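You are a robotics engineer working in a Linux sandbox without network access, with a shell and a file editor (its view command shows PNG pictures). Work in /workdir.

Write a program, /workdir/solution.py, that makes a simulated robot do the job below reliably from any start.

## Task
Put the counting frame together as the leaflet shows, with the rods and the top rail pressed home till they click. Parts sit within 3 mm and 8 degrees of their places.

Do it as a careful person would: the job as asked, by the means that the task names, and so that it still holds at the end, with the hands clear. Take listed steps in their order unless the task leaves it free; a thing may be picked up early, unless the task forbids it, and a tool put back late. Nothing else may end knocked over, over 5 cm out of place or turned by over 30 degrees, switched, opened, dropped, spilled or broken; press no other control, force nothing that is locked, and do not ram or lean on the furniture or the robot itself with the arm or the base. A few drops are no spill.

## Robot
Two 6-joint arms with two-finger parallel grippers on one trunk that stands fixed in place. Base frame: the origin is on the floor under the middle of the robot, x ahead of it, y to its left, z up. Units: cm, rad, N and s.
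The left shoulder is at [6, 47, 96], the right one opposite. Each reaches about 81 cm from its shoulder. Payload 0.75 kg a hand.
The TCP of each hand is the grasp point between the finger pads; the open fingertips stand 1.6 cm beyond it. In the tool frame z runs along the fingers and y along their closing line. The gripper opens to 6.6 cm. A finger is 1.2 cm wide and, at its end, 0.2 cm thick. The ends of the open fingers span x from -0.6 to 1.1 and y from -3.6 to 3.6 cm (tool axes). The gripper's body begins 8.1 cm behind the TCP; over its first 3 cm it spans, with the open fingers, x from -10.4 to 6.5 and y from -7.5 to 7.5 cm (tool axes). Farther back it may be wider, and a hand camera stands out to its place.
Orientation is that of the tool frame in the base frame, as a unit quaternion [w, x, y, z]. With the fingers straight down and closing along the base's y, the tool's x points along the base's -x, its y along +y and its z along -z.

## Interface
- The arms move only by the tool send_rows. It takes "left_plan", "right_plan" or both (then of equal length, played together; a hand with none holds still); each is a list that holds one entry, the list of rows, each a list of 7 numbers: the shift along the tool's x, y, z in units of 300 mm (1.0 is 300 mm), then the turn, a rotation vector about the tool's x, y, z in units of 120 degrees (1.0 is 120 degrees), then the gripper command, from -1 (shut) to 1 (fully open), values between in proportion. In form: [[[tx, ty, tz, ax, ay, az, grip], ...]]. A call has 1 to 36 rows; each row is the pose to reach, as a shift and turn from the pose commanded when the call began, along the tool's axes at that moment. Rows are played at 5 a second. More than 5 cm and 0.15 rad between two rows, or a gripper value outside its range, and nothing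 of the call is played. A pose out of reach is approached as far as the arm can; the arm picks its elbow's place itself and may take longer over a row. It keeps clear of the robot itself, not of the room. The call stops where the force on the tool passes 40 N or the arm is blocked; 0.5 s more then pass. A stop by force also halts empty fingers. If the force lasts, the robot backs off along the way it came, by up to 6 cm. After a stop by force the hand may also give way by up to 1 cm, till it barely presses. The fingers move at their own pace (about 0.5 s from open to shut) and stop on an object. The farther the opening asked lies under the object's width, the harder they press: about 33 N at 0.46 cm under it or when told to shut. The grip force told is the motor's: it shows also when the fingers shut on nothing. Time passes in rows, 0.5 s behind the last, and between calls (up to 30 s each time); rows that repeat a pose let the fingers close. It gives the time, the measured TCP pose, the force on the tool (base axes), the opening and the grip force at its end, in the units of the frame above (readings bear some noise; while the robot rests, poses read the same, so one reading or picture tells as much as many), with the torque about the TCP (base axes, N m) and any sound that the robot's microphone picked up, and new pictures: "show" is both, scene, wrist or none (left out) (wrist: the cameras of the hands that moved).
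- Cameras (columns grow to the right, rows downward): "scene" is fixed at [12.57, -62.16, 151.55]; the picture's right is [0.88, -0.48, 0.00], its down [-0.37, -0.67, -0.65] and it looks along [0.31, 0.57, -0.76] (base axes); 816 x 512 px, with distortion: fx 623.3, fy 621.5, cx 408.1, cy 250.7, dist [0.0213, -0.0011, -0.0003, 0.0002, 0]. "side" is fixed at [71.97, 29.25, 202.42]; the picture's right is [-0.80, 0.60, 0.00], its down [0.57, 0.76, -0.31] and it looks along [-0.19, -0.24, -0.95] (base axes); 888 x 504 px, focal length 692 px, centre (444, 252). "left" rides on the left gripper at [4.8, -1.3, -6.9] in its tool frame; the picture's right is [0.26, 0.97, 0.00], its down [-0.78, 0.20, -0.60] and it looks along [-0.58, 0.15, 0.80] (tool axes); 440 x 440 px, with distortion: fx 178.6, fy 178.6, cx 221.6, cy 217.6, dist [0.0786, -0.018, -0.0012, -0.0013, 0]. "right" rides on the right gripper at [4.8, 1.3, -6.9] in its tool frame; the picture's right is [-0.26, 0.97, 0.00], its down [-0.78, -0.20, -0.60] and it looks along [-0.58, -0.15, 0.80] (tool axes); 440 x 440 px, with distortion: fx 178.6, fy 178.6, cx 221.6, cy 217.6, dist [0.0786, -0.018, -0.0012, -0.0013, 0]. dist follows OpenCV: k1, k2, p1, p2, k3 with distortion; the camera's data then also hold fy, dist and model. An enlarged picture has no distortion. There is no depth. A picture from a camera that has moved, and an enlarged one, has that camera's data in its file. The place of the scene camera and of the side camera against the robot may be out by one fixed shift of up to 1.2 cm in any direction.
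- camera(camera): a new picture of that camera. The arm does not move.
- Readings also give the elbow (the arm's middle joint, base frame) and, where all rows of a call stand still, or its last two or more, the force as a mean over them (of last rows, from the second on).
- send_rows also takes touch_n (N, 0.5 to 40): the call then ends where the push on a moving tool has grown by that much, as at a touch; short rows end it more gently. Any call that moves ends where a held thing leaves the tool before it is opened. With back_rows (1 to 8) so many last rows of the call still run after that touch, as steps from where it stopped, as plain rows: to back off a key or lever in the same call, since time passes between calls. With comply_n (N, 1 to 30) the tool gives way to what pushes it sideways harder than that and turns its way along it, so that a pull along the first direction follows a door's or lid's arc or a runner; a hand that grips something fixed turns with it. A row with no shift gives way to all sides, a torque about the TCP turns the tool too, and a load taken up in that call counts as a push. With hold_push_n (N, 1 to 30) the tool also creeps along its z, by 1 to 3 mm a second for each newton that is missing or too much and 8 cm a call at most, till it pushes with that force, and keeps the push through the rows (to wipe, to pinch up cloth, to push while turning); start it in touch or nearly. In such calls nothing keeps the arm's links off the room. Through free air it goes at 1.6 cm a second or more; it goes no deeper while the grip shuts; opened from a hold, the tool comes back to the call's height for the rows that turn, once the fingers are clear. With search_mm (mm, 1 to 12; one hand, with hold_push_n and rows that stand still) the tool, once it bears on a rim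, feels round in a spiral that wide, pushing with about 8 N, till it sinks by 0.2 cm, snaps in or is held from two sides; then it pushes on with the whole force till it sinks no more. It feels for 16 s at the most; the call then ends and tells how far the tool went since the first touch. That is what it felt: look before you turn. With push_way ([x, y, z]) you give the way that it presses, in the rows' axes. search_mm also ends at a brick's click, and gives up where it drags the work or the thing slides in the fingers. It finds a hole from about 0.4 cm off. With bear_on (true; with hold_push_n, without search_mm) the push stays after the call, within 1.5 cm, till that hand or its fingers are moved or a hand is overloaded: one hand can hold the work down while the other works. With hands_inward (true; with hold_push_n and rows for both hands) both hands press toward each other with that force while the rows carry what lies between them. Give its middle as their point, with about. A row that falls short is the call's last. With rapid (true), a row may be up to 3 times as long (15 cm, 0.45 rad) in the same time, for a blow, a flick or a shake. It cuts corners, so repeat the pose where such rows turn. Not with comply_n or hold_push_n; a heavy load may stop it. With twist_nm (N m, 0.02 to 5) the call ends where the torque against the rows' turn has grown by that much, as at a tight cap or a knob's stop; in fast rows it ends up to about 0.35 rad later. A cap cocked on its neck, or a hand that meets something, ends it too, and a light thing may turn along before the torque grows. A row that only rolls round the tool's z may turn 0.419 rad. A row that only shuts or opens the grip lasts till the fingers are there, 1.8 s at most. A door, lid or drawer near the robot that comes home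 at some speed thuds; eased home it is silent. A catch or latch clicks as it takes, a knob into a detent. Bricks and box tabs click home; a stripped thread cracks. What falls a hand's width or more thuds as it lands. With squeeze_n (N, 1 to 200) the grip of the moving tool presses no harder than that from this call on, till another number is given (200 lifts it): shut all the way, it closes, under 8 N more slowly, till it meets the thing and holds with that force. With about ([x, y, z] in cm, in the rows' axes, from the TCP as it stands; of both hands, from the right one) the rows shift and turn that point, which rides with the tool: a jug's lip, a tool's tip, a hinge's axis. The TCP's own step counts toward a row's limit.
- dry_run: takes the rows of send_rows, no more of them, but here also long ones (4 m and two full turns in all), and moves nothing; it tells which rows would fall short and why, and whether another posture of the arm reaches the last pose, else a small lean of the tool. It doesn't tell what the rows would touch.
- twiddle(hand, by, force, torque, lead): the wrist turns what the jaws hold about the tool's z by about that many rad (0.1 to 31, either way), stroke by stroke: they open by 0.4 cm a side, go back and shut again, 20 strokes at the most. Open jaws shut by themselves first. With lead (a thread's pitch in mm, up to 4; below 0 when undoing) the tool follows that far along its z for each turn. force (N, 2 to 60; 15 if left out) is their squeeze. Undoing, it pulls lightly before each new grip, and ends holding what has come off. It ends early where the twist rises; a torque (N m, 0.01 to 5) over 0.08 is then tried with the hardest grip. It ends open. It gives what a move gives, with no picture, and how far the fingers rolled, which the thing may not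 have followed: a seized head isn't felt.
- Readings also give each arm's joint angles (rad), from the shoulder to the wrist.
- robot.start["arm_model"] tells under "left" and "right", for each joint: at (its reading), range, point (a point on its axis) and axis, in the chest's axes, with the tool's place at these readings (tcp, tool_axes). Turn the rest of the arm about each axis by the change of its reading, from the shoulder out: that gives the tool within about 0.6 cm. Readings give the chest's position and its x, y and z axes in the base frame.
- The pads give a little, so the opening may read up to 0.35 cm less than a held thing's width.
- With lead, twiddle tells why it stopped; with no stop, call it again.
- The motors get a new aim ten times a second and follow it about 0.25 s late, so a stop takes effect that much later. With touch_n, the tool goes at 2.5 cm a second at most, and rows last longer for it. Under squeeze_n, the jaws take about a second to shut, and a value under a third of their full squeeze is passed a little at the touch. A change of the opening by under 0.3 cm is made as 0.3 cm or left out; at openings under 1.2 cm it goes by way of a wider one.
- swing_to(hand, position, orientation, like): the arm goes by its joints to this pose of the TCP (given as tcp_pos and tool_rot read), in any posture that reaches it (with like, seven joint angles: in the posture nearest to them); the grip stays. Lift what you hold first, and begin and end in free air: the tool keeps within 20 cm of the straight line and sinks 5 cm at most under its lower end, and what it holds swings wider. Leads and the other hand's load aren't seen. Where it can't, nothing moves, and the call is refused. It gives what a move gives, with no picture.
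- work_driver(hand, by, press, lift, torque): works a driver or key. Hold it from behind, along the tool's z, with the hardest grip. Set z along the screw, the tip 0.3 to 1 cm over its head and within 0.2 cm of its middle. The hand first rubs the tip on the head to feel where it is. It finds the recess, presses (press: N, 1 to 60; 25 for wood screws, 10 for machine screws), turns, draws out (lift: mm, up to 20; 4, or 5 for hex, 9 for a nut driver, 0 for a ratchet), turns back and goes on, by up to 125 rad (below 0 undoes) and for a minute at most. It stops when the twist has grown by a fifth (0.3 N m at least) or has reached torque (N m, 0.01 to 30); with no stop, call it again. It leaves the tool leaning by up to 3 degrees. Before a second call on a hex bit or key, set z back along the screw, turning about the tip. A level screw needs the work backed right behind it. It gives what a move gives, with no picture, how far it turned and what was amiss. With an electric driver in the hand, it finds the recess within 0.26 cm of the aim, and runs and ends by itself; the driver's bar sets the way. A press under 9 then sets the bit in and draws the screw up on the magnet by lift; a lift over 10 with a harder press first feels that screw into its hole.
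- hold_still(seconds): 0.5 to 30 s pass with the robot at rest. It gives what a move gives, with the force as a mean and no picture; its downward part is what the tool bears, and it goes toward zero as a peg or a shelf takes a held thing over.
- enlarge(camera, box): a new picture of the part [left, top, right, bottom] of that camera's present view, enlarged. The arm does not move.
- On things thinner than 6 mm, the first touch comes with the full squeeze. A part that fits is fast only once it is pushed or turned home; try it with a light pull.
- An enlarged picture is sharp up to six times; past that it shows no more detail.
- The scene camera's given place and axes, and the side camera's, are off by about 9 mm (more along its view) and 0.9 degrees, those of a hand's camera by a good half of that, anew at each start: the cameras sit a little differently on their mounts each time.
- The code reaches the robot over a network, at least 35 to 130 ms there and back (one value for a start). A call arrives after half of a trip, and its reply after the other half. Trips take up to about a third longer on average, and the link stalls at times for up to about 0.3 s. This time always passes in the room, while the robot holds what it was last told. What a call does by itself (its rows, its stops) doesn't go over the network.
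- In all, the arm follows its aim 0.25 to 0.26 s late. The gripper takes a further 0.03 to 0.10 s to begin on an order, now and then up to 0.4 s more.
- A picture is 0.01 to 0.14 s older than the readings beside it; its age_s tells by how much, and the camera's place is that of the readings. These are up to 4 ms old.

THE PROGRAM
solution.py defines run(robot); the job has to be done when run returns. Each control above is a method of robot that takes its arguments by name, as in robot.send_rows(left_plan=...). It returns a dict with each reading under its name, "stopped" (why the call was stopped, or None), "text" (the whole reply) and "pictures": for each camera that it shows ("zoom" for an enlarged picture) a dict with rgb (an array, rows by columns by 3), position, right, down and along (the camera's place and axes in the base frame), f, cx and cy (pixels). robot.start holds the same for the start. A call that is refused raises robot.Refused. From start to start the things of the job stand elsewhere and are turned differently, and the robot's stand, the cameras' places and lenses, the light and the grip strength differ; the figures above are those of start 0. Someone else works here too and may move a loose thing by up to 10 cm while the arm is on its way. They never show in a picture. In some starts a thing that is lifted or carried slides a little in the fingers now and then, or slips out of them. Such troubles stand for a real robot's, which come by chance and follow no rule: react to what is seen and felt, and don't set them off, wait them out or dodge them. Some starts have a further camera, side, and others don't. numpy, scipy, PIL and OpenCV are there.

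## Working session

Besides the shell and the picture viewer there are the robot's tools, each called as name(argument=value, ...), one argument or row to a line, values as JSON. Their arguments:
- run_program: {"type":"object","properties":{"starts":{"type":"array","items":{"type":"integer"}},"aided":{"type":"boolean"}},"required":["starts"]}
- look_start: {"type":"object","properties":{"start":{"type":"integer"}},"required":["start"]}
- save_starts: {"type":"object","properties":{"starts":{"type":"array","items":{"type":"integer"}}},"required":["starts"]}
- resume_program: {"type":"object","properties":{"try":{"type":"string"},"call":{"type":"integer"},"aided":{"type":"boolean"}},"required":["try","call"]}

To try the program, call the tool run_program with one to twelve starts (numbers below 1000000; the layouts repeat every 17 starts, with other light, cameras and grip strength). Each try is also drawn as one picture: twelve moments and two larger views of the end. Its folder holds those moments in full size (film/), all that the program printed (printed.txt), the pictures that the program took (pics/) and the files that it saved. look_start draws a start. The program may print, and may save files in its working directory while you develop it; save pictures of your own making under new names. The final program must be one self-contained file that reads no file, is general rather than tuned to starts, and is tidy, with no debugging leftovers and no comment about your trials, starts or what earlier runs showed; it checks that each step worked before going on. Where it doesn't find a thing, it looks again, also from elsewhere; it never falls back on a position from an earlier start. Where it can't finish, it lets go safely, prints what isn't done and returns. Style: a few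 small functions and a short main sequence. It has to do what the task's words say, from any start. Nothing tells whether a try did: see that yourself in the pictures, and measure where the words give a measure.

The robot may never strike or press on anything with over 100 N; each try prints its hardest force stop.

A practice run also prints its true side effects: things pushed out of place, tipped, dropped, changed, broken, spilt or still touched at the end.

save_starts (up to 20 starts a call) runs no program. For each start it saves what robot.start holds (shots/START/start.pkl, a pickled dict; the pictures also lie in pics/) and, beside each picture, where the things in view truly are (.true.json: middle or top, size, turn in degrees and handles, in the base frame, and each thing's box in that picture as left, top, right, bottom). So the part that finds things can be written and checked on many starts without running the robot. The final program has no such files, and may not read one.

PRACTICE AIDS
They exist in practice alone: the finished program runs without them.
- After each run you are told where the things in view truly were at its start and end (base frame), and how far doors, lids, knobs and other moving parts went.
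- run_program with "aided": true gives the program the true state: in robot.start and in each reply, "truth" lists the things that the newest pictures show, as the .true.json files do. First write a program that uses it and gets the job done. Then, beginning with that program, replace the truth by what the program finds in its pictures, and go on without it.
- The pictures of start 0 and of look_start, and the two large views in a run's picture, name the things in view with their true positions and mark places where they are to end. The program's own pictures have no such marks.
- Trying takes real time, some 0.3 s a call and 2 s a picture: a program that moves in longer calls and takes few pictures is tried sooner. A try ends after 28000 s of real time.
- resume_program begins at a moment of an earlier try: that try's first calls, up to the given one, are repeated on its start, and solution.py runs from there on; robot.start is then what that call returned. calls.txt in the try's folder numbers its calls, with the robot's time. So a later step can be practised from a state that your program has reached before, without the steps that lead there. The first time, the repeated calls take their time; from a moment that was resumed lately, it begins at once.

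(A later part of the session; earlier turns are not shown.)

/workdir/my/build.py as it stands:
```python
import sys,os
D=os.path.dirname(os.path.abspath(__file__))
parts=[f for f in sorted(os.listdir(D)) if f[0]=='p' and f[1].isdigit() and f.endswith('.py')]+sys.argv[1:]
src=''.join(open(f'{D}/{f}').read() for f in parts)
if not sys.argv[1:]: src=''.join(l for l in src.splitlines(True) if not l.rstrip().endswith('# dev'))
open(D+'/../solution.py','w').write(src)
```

```bash
cd /workdir/my && cat p8_job.py p9_main.py; cat rec.py; cat ends.py; cat summ.py
```

```text
# ---------------------------------------------------------------- handling the parts

FAINT = 0.12
SLIDES = sorted((pose([x, 0, z], [0, turn, 0]) for x, z, turn in product((0, -0.3, 0.3, -0.7, 0.7), (0, -0.3, 0.3, -0.7, 0.7), (0, -0.15, 0.15))),
                key=lambda slide: norm(twist(slide) * [1, 1, 1, 1, 3, 1]))


def raised(frame, height):
    return frame @ pose(UP * height)


def sight(bench, thing, view):
    """Corrects the pose of a thing, and of all that rides on it, from a view."""
    group, before = bench.group(thing), thing.pose
    if view.arm.held:
        view.arm.held.pose = view.tool @ view.arm.in_hand
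    if thing is bench.stand:
        move(group, levelled(before))
    turn = {"bead": 0, "rod": (0.02, 0.02, 0), "stand": (0.008, 0.008, 0.02)}.get(thing.name, (0, 0, 0.02))
    match = locate(group, [view], (0.3, 0.3, 0.1), turn, bench.things, (16, 8, 4, 2, 2), ample=FAINT)
    note("sight", thing.name, round(match, 2), thing.place - before[:3, 3], *[thing.pose[:2, 2] * 100] * (thing.name == "stand"), view=view)  # dev
    if match < bench.close_match:
        move(group, before)
        raise Missed("the %s isn't where it was" % thing.name)


def holds(arm):
    return -0.6 < arm.width - WIDTH[arm.held.name] < (0.6 if arm.held.name in BARS else 0.15)


def sight_held(bench, arm, view):
    """Corrects the pose of the held part in the hand."""
    thing = arm.held
    if not holds(arm):
        raise Missed("the %s has slipped" % thing.name)
    thing.pose = view.tool @ arm.in_hand
    if thing.name in ("bead", "rail"):
        view = arm.look_closely(view, thing.points)
    pads, glossy = view.tool @ pose(PAD), thing.name == "rail"
    starts = [pads @ slide @ inverse(pose(PAD)) @ arm.in_hand for slide in SLIDES if not (glossy and slide[0, 2])]
    match = search(thing, view, starts, (0.2, 0.05, 0.2), (0.02, 0.01 if glossy else 0.08, 0.02), bench.things, (20, 14, 10, 5, 3, 2), pads,
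                   0.35 if view.enlarged else FAINT)
    note("held", thing.name, round(match, 2), twist(inverse(pads) @ thing.pose @ inverse(arm.in_hand) @ pose(PAD)), arm.width, view=view)  # dev
    if match < 0.42:
        raise Missed("the %s has shifted in the fingers" % thing.name)
    if thing.name == "rod":  # The picture tells the direction of its tip, but not the distance.
        ray, shift = unit(thing.place - view.eye), thing.place - starts[0][:3, 3]
        thing.pose = pose(shift - ray * (shift @ ray)) @ starts[0]
    arm.in_hand = inverse(view.tool) @ thing.pose


def let_go(arm, up, back):
    arm.grip(min(max(arm.width, WIDTH[arm.held.name]) + SLACK, 6.6))
    arm.held = None
    arm.slide(withdrawn(arm.tool(), up, back))


def lift(bench, arm, start, holder):
    """Lifts the held part upright; a holder that comes along with it is set down again."""
    for height in (0.2, 4):
        arm.slide(raised(start, height) @ inverse(arm.in_hand), 1.0)
    view = arm.look()
    try:
        if holder:
            sight(bench, holder, view)
    except Missed:
        arm.slide(start @ inverse(arm.in_hand), 0.5)
        let_go(arm, 1, 4)
        raise
    sight_held(bench, arm, view)


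def pick(bench, thing, arm, grasp, frame):
    """Takes a part, turned like this frame, with this hold and lifts it clear."""
    way, holder, thing.pose = TO_PART[thing.name], thing.base, frame
    arm.grip(WIDTH[thing.name] + GAPE)
    bench.travel(arm, arm.posture(withdrawn(thing.pose @ grasp, *way[0])))
    sight(bench, holder or thing, arm.look())
    arm.come_down(withdrawn(thing.pose @ grasp, *np.multiply(way[0], 0.5)), [0, 0, 1], 0.25)
    sight(bench, thing, arm.look())
    arm.slide(thing.pose @ grasp, 0.6)
    note("at grasp", twist(inverse(thing.pose @ grasp) @ arm.tool()))  # dev
    arm.grip(0)
    miss = twist(inverse(arm.tool()) @ thing.pose @ grasp) * [1, 0, 1, 0, 1, 0]
    arm.held, arm.in_hand, thing.base = thing, pose(miss[:3], miss[3:]) @ inverse(grasp), None
    if not holds(arm):
        let_go(arm, *way[0])
        raise Missed("the %s isn't between the fingers" % thing.name)
    lift(bench, arm, levelled(thing.pose), holder)


def set_down(bench, arm, frame):
    """Puts the held part on the table."""
    bench.travel(arm, arm.posture(withdrawn(frame @ inverse(arm.in_hand), 4, 1)))
    arm.come_down(raised(frame, 0.05) @ inverse(arm.in_hand), arm.in_hand[:3, 3], 1)
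    arm.held.pose = frame
    let_go(arm, 4, 1)


def put_aside(bench, arm):
    """Lays the held part on a free spot of the table."""
    thing = arm.held
    rest = pose([-7.5, 0, 0.7], [0, np.radians(75), 0]) if thing.name == "rod" else pose(UP * 0.5)
    options = (best_spin(bench, arm, thing, spot, rest @ inverse(arm.in_hand), [(4, 1), (0, 0)], WIDTH[thing.name] + SLACK)
               for spot in free_spots(bench, "beam" if thing.name == "rod" else thing.name, [thing]))
    room, spot = max(options, key=lambda pair: min(pair[0], 0.5), default=(-np.inf, None))
    if room < -0.4:
        raise Missed("there is no room to put the %s down" % thing.name)
    set_down(bench, arm, spot @ rest)


def fetch(bench, name, colour, place):
    """Picks up a part for a place; one that no hand can take there directly is first moved to a better spot."""
    things = bench.loose(name, colour)
    if not things:
        raise Missed("no %s %s can be found" % (colour or "loose", name))
    room, choice = plan(bench, things, place, TO_PLACE[name])
    note("PLAN", name, colour, room)  # dev
    if room < 0.4 and name != "rod" and (relay := plan_relay(bench, things, place, room + 0.2)):
        note("RELAY", relay[0].place, relay[1].side, relay[4][:3, 3])  # dev
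        pick(bench, *relay[:4])
        set_down(bench, relay[1], relay[4])
        room, choice = plan(bench, things, place, TO_PLACE[name])
    if room < -0.55:
        raise Missed("no %s is in reach" % name)
    note("  with", choice[1].side, room, choice[0].place, "pitch", round(np.degrees(np.arccos(-choice[2][2, 2]))), "az", *[round(np.degrees(np.arctan2(f[1, 0], f[0, 0]))) for f in choice[3:]])  # dev
    pick(bench, *choice[:4])


def carry(bench, arm, mouth):
    """Carries the held part to above a pose in the stand; gives that pose, turned as suits the hold."""
    name = arm.held.name
    room, end = best_spin(bench, arm, arm.held, bench.stand.pose @ mouth, inverse(arm.in_hand), TO_PLACE[name], WIDTH[name] + SLACK)
    note("carry", room)  # dev
    if room < -0.4:
        raise Missed("the %s can't be put in place as it is held" % name)
    bench.travel(arm, arm.posture(withdrawn(end @ inverse(arm.in_hand), *TO_PLACE[name][0])))
    return inverse(bench.stand.pose) @ end


def line_up(bench, arm, mouth, way):
    """Brings the held part to just short of a pose in the stand, as the hand's camera sees them."""
    for height, within in ((0.9, 0.6), (0.4, 0.1)):
        view = arm.look()
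        sight_held(bench, arm, view)
        sight(bench, bench.stand, view)
        frame = bench.stand.pose @ mouth @ pose(way * height)
        arm.come_down(frame @ inverse(arm.in_hand), arm.in_hand[:3, 3], within, frame[:3, :3] @ way)


def lower(bench, arm, frame, push=0):
    """Lowers the held part to a pose in the stand, with a push if it drags; gives by how much it stays above."""
    target, trim = bench.stand.pose @ frame, arm.trim
    arm.slide(target @ inverse(arm.in_hand), 0.3)
    note("lowered", arm.held.name, frame[2, 3], twist(inverse(target) @ arm.tool() @ arm.in_hand), arm.force)  # dev
    if push and 0.25 < (inverse(target) @ arm.tool() @ arm.in_hand)[2, 3] < 0.55:
        for arm.trim in (trim + push * arm.give(arm.in_hand[:3, 3]), trim):
            arm.follow([arm.goal] * 2)
            note("  pushed", twist(inverse(target) @ arm.tool() @ arm.in_hand), arm.force)  # dev
    return (inverse(target) @ arm.tool() @ arm.in_hand)[2, 3]


def engage(bench, arm, mouth):
    """Starts the held part on its pegs, or in its hole along the line of sight; gives the aim that worked."""
    name, eye = arm.held.name, (inverse(arm.in_hand) @ arm.mount)[:3, 3]
    way = eye / eye[2] if name == "rod" else UP
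    for offset in ((0, 0), (-0.17, 0), (0.17, 0), (0, 0.17), (0, -0.17), (-0.3, 0)):
        aim = mouth @ pose([*offset, 0])
        line_up(bench, arm, aim, way)
        if name == "rod":
            entered = lower(bench, arm, aim @ pose(-0.4 * way)) < 0.75 and lower(bench, arm, raised(aim, -1.2)) < 0.55
        else:
            entered = lower(bench, arm, raised(aim, -0.6), 4 if name in BARS else 6) < 0.28
        if entered:
            return aim
        note("BLOCKED", offset)  # dev
        arm.slide(withdrawn(arm.tool(), 2.5, 0))
    raise Missed("the %s doesn't go on" % name)


def press(arm, point, aside):
    """Bears down on a point that rides with the tool, draws it aside and presses ever harder, till something clicks."""
    trim, clicks, target = arm.trim, arm.clicks, arm.tool(arm.goal)
    for force in (3, *range(6, 60, 4)):
        arm.trim = trim + force * arm.give(point)
        arm.slide(pose(aside * (force > 3)) @ target, 0.2)
        miss = apply(arm.tool(), point) - apply(arm.tool(arm.goal), point)
        note("press", force, miss, twist(arm.tool() @ inverse(arm.tool(arm.goal)))[3:] * 100, arm.force)  # dev
        if arm.clicks > clicks or norm(arm.force) > 34 or norm(miss) > 1.2:
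            break
    arm.trim = trim
    arm.follow([arm.goal] * 2)


def press_home(bench, thing):
    """Presses a part down with the shut fingers; a rod that leans in its hole is drawn upright by its top."""
    arm, grasp, finger = plan_press(bench, thing)
    before, lean = bench.stand.pose, np.zeros(3)
    arm.grip(0)
    bench.travel(arm, arm.posture(withdrawn(thing.pose @ grasp, 3, 0)))
    view = arm.look()
    sight(bench, bench.stand, view)
    if thing.name == "rod":
        sight(bench, thing, view)
        lean = (apply(thing.pose, UP * ROD) - apply(bench.stand.pose @ thing.seat, UP * ROD)) * [1, 1, 0]
        note("LEAN", lean)  # dev
    arm.come_down(withdrawn(thing.pose @ grasp, 0.5, 0), finger, 0.12)
    arm.slide(withdrawn(thing.pose @ grasp, -0.1, 0), 0.3)
    press(arm, finger, -unit(lean) * min(norm(lean), 0.6))
    arm.slide(withdrawn(arm.tool(arm.goal), 3, 0))
    move(bench.group(bench.stand), before)


# Per part: how it may sit off its seat, as first guesses and as the play round them in height and in tilt.
ASKEW = {"rod": ([pose(turn=(0, lean, 0)) for lean in (0, 0.035, -0.035)], 0.1, (0.02, 0.02, 0)), "bead": ([pose()], 0.2, 0),
         "beam": ([pose(UP * 0.8 * k) for k in range(7)], 0.4, (0, 0.05, 0)), "rail": ([pose()], 0.4, (0, 0.05, 0))}


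def look_for(bench, name, colour, seat):
    """Looks at a seat from in front and then from the sides; gives the part if it is there, though perhaps askew."""
    arm, stand, thing = bench.active, bench.stand, part(name, bench.stand.pose @ seat, colour)
    bench.things = [other for other in bench.things if other.seat is not seat] + [thing]
    thing.seat, (guesses, play, tilt) = seat, ASKEW[name]
    for azimuth in np.array([12, -15, 35, -40]) * (1 if arm.side == "right" else -1):
        goal = arm.posture(withdrawn(facing(apply(stand.pose @ seat, thing.solids[0].middle), azimuth, 39), 9.5, 10))
        if not arm.allows(goal) or bench.clearance(arm, goal, 6.6) < 1:
            continue
        bench.travel(arm, goal)
        arm.grip(6.6)
        view = arm.look()
        sight(bench, stand, view)
        starts = [stand.pose @ seat @ guess for guess in guesses]
        match = search(thing, view, starts, (0.05, 0.05, play), tilt, bench.things, (max(4, 20 * play), 4, 2, 2), None, FAINT)
        note("INSPECT", name, match, twist(inverse(stand.pose @ seat) @ thing.pose) * [1, 1, 1, 100, 100, 1], view=view)  # dev
        if match > 0.55 and (name in BARS or norm(thing.place - starts[0][:3, 3]) < 0.45):
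            thing.base = stand
            return thing
    bench.things.remove(thing)
    return None


# ---------------------------------------------------------------- the job

# Per part: the height in the stand at which it meets its hole or pegs, how far below it is led on, and the way back.
FITTING = {"rod": (BASE, [], (1, 3)), "bead": (SOCKET + ROD + BEAD / 2, [1.35], (4, 0)),
           "beam": (PIN, [1.6, 2.6, 3.6, 4.6, 5.65], (7, 0)), "rail": (PIN, [0.9], (4, 0))}


def steps():
    """The leaflet's steps: each part with its colour and its seat in the stand."""
    def row(name, height, colours=(None,) * 3):
        return [(name, colour, pose([k * PITCH, 0, height])) for k, colour in zip((1, 0, -1), colours)]

    layers = [("yellow",) * 3] * 3 + [("yellow", "green", "yellow")]
    return [*row("rod", SOCKET), *(step for k, colours in enumerate(layers) for step in row("bead", BASE + BEAD * (k + 0.5), colours)),
            ("beam", None, pose(UP * SHOULDER)), *row("bead", SHOULDER + 1.2 + BEAD / 2, ("red",) * 3), ("rail", None, pose(UP * CROWN))]


def put_on(bench, name, colour, seat):
    """Fetches a part, unless a hand has it already, and leaves it on the stand."""
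    meet, depths, way_back = FITTING[name]
    mouth = pose([*seat[:2, 3], meet])
    if not bench.active.held:
        fetch(bench, name, colour, bench.stand.pose @ mouth)
    arm, thing = bench.active, bench.active.held
    mouth = engage(bench, arm, carry(bench, arm, mouth))
    for depth in depths:
        if lower(bench, arm, raised(mouth, -depth)) > 0.35:
            break
    let_go(arm, *way_back)
    bench.things.remove(thing)


def see_home(bench, name, colour, seat, clicks):
    """Sees that a part is in its place; it is pressed till it clicks or, if it has no click, till it lies on its seat."""
    for _ in range(5):
        thing = look_for(bench, name, colour, seat)
        if not thing:
            raise Missed("the %s isn't in its place" % name)
        ends = apply(inverse(bench.stand.pose @ seat) @ thing.pose, [[-SPAN, 0, 0], [SPAN, 0, 0]])
        if bench.clicks > clicks if name in ("rod", "rail") else name == "bead" or ends[:, 2].max() < 0.28:
            thing.pose = bench.stand.pose @ seat
            return
        press_home(bench, thing)
    raise Missed("the %s doesn't go home" % name)


def back_off(bench, keep):
    """Takes the working hand up out of trouble; it keeps its part only if told to and if it still holds it well."""
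    arm = bench.active
    for up in (2.5, 4.5) if arm.tool()[2, 3] < bench.table + 22 else ():
        arm.slide(arm.within_reach(withdrawn(arm.tool(), up, 0)))
    if arm.held and arm.width < 0.3:
        bench.things.remove(arm.held)
        arm.held = None
    if arm.held and not (keep and holds(arm)):
        put_aside(bench, arm)


def do_step(bench, name, colour, seat):
    """Puts a part in its place and sees that it is there; after a mishap it looks round and tries again."""
    clicks = bench.clicks
    for attempt in range(TRIES):
        bench.close_match = 0.45 if attempt < 2 else 0.33
        try:
            if attempt or not bench.scenery:
                back_off(bench, keep=attempt % 2 or name == "rod")
                bench.survey()
            if not attempt or bench.active.held or not look_for(bench, name, colour, seat):
                put_on(bench, name, colour, seat)
            see_home(bench, name, colour, seat, clicks)
            return True
        except (Missed, bench.active.robot.Refused) as trouble:
            print("Trying again:", trouble)
            note("MISSED", trouble)  # dev
    return False


TRIES = 8


def run(robot):
    bench, todo = Bench(robot), steps()
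    todo = [s for i, s in enumerate(todo) if i in globals().get("ONLY", range(99))]  # dev
    while todo and do_step(bench, *todo[0]):
        todo.pop(0)
    if todo:
        print("Not done:", ", ".join("%s %s" % (colour, name) if colour else name for name, colour, _ in todo))
    try:
        back_off(bench, keep=False)
        bench.park()
    except (Missed, robot.Refused) as trouble:
        print("The hand stays where it is:", trouble)


import pickle as _pk, traceback as _tb, time as _time, os as _os
_LOG = open("log.txt", "w"); _N = [0]; _CAL = {}
_survey = Bench.survey
def _s(b):
    _survey(b); _CAL or _CAL.update(err={a.side: a.errors for a in b.arms}, white={a.side: a.white for a in b.arms}, table=b.table, things=[(t.name, t.colour, t.pose) for t in b.things])
    note("survey", len(b.things), b.table, b.stand.place)
Bench.survey = _s
def note(*a, view=None):
    if view is not None:
        _N[0] += 1
        im = view.rgb.clip(0, 255).astype("u1")[..., ::-1]; S = 880 / im.shape[1]
        im = cv2.resize(im, None, fx=S, fy=S, interpolation=cv2.INTER_CUBIC)
        for t in getattr(locate, "traces", []):
            if t.view is view:
                for p, o in zip(t.project(t.points), t.matches() > 0.08):
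                    cv2.circle(im, tuple(int(v) for v in ((p + .5) * S - .5) * 8), 9, (0, 255, 0) if o else (255, 0, 255), -1, cv2.LINE_AA, 3)
        _os.makedirs("v", exist_ok=True); cv2.imwrite("v/%03d.jpg" % _N[0], im[::-1, ::-1]); a += ("v%d" % _N[0],)
    print("[%d]" % len(REC.log), *[round(float(x), 2) if isinstance(x, float) else x for x in a], file=_LOG, flush=True)
class _Rec:
    def __init__(s, robot):
        s._r, s.start, s.Refused, s.log, s.old = robot, robot.start, robot.Refused, [], []
        if globals().get("RESUME"):
            L = _pk.load(open(RESUME[0], "rb")); s.start, s.old = L["start"], L["log"][:RESUME[1]]
    def __getattr__(s, name):
        def call(**kw):
            if len(s.log) < len(s.old):
                n, k, r = s.old[len(s.log)]; s.log.append((n, k, r))
                assert n == name, ("diverged", len(s.log), n, name)
                if isinstance(r, str): raise s.Refused(r)
                return {**r, "pictures": {c: {**p, "rgb": cv2.imdecode(p["rgb"], 1)} for c, p in r.get("pictures", {}).items()}}
            try:
                r = getattr(s._r, name)(**kw)
            except s.Refused as e:
                s.log.append((name, kw, str(e))); note("REFUSED", name, str(e)[:300]); raise
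            k = dict(r)
            if "pictures" in k:
                k["pictures"] = {c: {**p, "rgb": cv2.imencode(".png", p["rgb"])[1]} for c, p in r["pictures"].items()}
            s.log.append((name, kw, k))
            if "truth" in r and name in ("camera", "enlarge"):
                T = r["truth"]; T = T["things"] if isinstance(T, dict) else T
                for t in T:
                    if "stand" in str(t.get("name")) and name == "camera" and _N[1:] != [str(t["centre"])]: _N[1:] = [str(t["centre"])]; note("TRUE stand", t["centre"], t["tilt"])
            if r.get("stopped"): note("STOP", r["stopped"][:130])
            for l in r["text"].split("\n"):
                if any(w in l for w in ("heard", "reach", "short")): note("TEXT", l[:200])
            return r
        return call
_run = run
def run(robot):
    np.set_printoptions(precision=2, suppress=True, linewidth=200)
    globals()["REC"] = rec = _Rec(robot)
    try:
        _run(rec)
    except Exception:
        print(_tb.format_exc()[-700:]); note(_tb.format_exc())
    finally:
        _pk.dump(dict(start=rec.start, log=rec.log, cal=_CAL), open("rec.pkl", "wb"))
import glob,sys,cv2,numpy as np,re
ds=[d for p in sys.argv[1:] for d in sorted(glob.glob('/workdir/runs/'+p+'*'),key=lambda d:int(re.findall(r'start(\d+)',d)[0]))]
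ims=[]
for d in ds:
    f=sorted(glob.glob(d+'/film/*'));im=cv2.imread(f[-1]);h,w=im.shape[:2]
    im=cv2.resize(im[int(h*.12):int(h*.85),int(w*.1):int(w*.7)],(400,304),interpolation=cv2.INTER_AREA);cv2.putText(im,d.split('/')[-1],(4,18),0,.6,(0,0,255),2);ims.append(im)
n=5 if len(ims)>12 else 4
ims+=[ims[0]*0]*(-len(ims)%n)
cv2.imwrite('m.png',np.vstack([np.hstack(ims[i:i+n]) for i in range(0,len(ims),n)]))
import sys,glob,re
for d in sorted(glob.glob('/workdir/runs/'+sys.argv[1]+'*'),key=lambda d:int(re.findall(r'start(\d+)',d)[0])):
    L=open(d+'/log.txt').read().split('\n');out=[];name=''
    for i,l in enumerate(L):
        w=l.split()
        if len(w)<2: continue
        if w[1]=='lowered': name=w[2]
        if w[1]=='BLOCKED': out.append(w[0]+'B:'+name)
        if w[1] in('MISSED','STOP','REFUSED') or 'Error' in l: out.append('\n    '+l[:150])
        if w[1:3]==['plan','press']: pass
    sn=[next((x.split()[2] for x in L[i:i+2] if ' press ' in x),'-') for i,l in enumerate(L) if 'snap' in l]
    last=[l for l in L if 'INSPECT' in l][-1:] 
    print(d.split('/')[-1],'snaps',','.join(sn),'presses',sum('plan press' in l for l in L),'relays',sum('RELAY' in l for l in L),*last,*out)
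```

```bash
cd /workdir/my && cat ed.py && mkdir -p bak2 && cp p?_*.py bak2/ && python build.py && awk 'length>120{print FILENAME":"FNR": "length}' p?_*.py | while IFS=: read f n l; do sed -n "${n}p" $f | grep -q '# dev$' || echo "$f:$n:$l"; done | tr '\n' ' '
```

```text
def sub(f,a,b):
    s=open(f).read(); assert s.count(a)>=1,(f,a); open(f,'w').write(s.replace(a,b))
p1_geo.py:170: 122 p2_vision.py:123: 130 p2_vision.py:151: 129 p3_arm.py:13: 129 p3_arm.py:15: 121 p3_arm.py:16: 130 p3_arm.py:39: 125 p3_arm.py:57: 125 p4_motion.py:52: 122 p5_find.py:125: 129 p5_find.py:128: 132 p5_find.py:134: 122 p5_find.py:210: 134 p5_find.py:213: 125 p6_bench.py:28: 127 p6_bench.py:38: 122 p6_bench.py:70: 124 p6_bench.py:74: 124 p6_bench.py:95: 136 p6_bench.py:124: 143 p6_bench.py:156: 140 p7_plan.py:11: 138 p7_plan.py:13: 129 p7_plan.py:26: 121 p7_plan.py:45: 125 p7_plan.py:55: 123 p7_plan.py:57: 122 p7_plan.py:62: 122 p7_plan.py:64: 133 p7_plan.py:78: 150 p7_plan.py:81: 126 p7_plan.py:101: 125 p8_job.py:6: 146 p8_job.py:43: 140 p8_job.py:106: 123 p8_job.py:135: 132 p8_job.py:217: 125 p8_job.py:235: 126 p9_main.py:16: 135 p9_main.py:17: 137 p9_main.py:36: 122 
```

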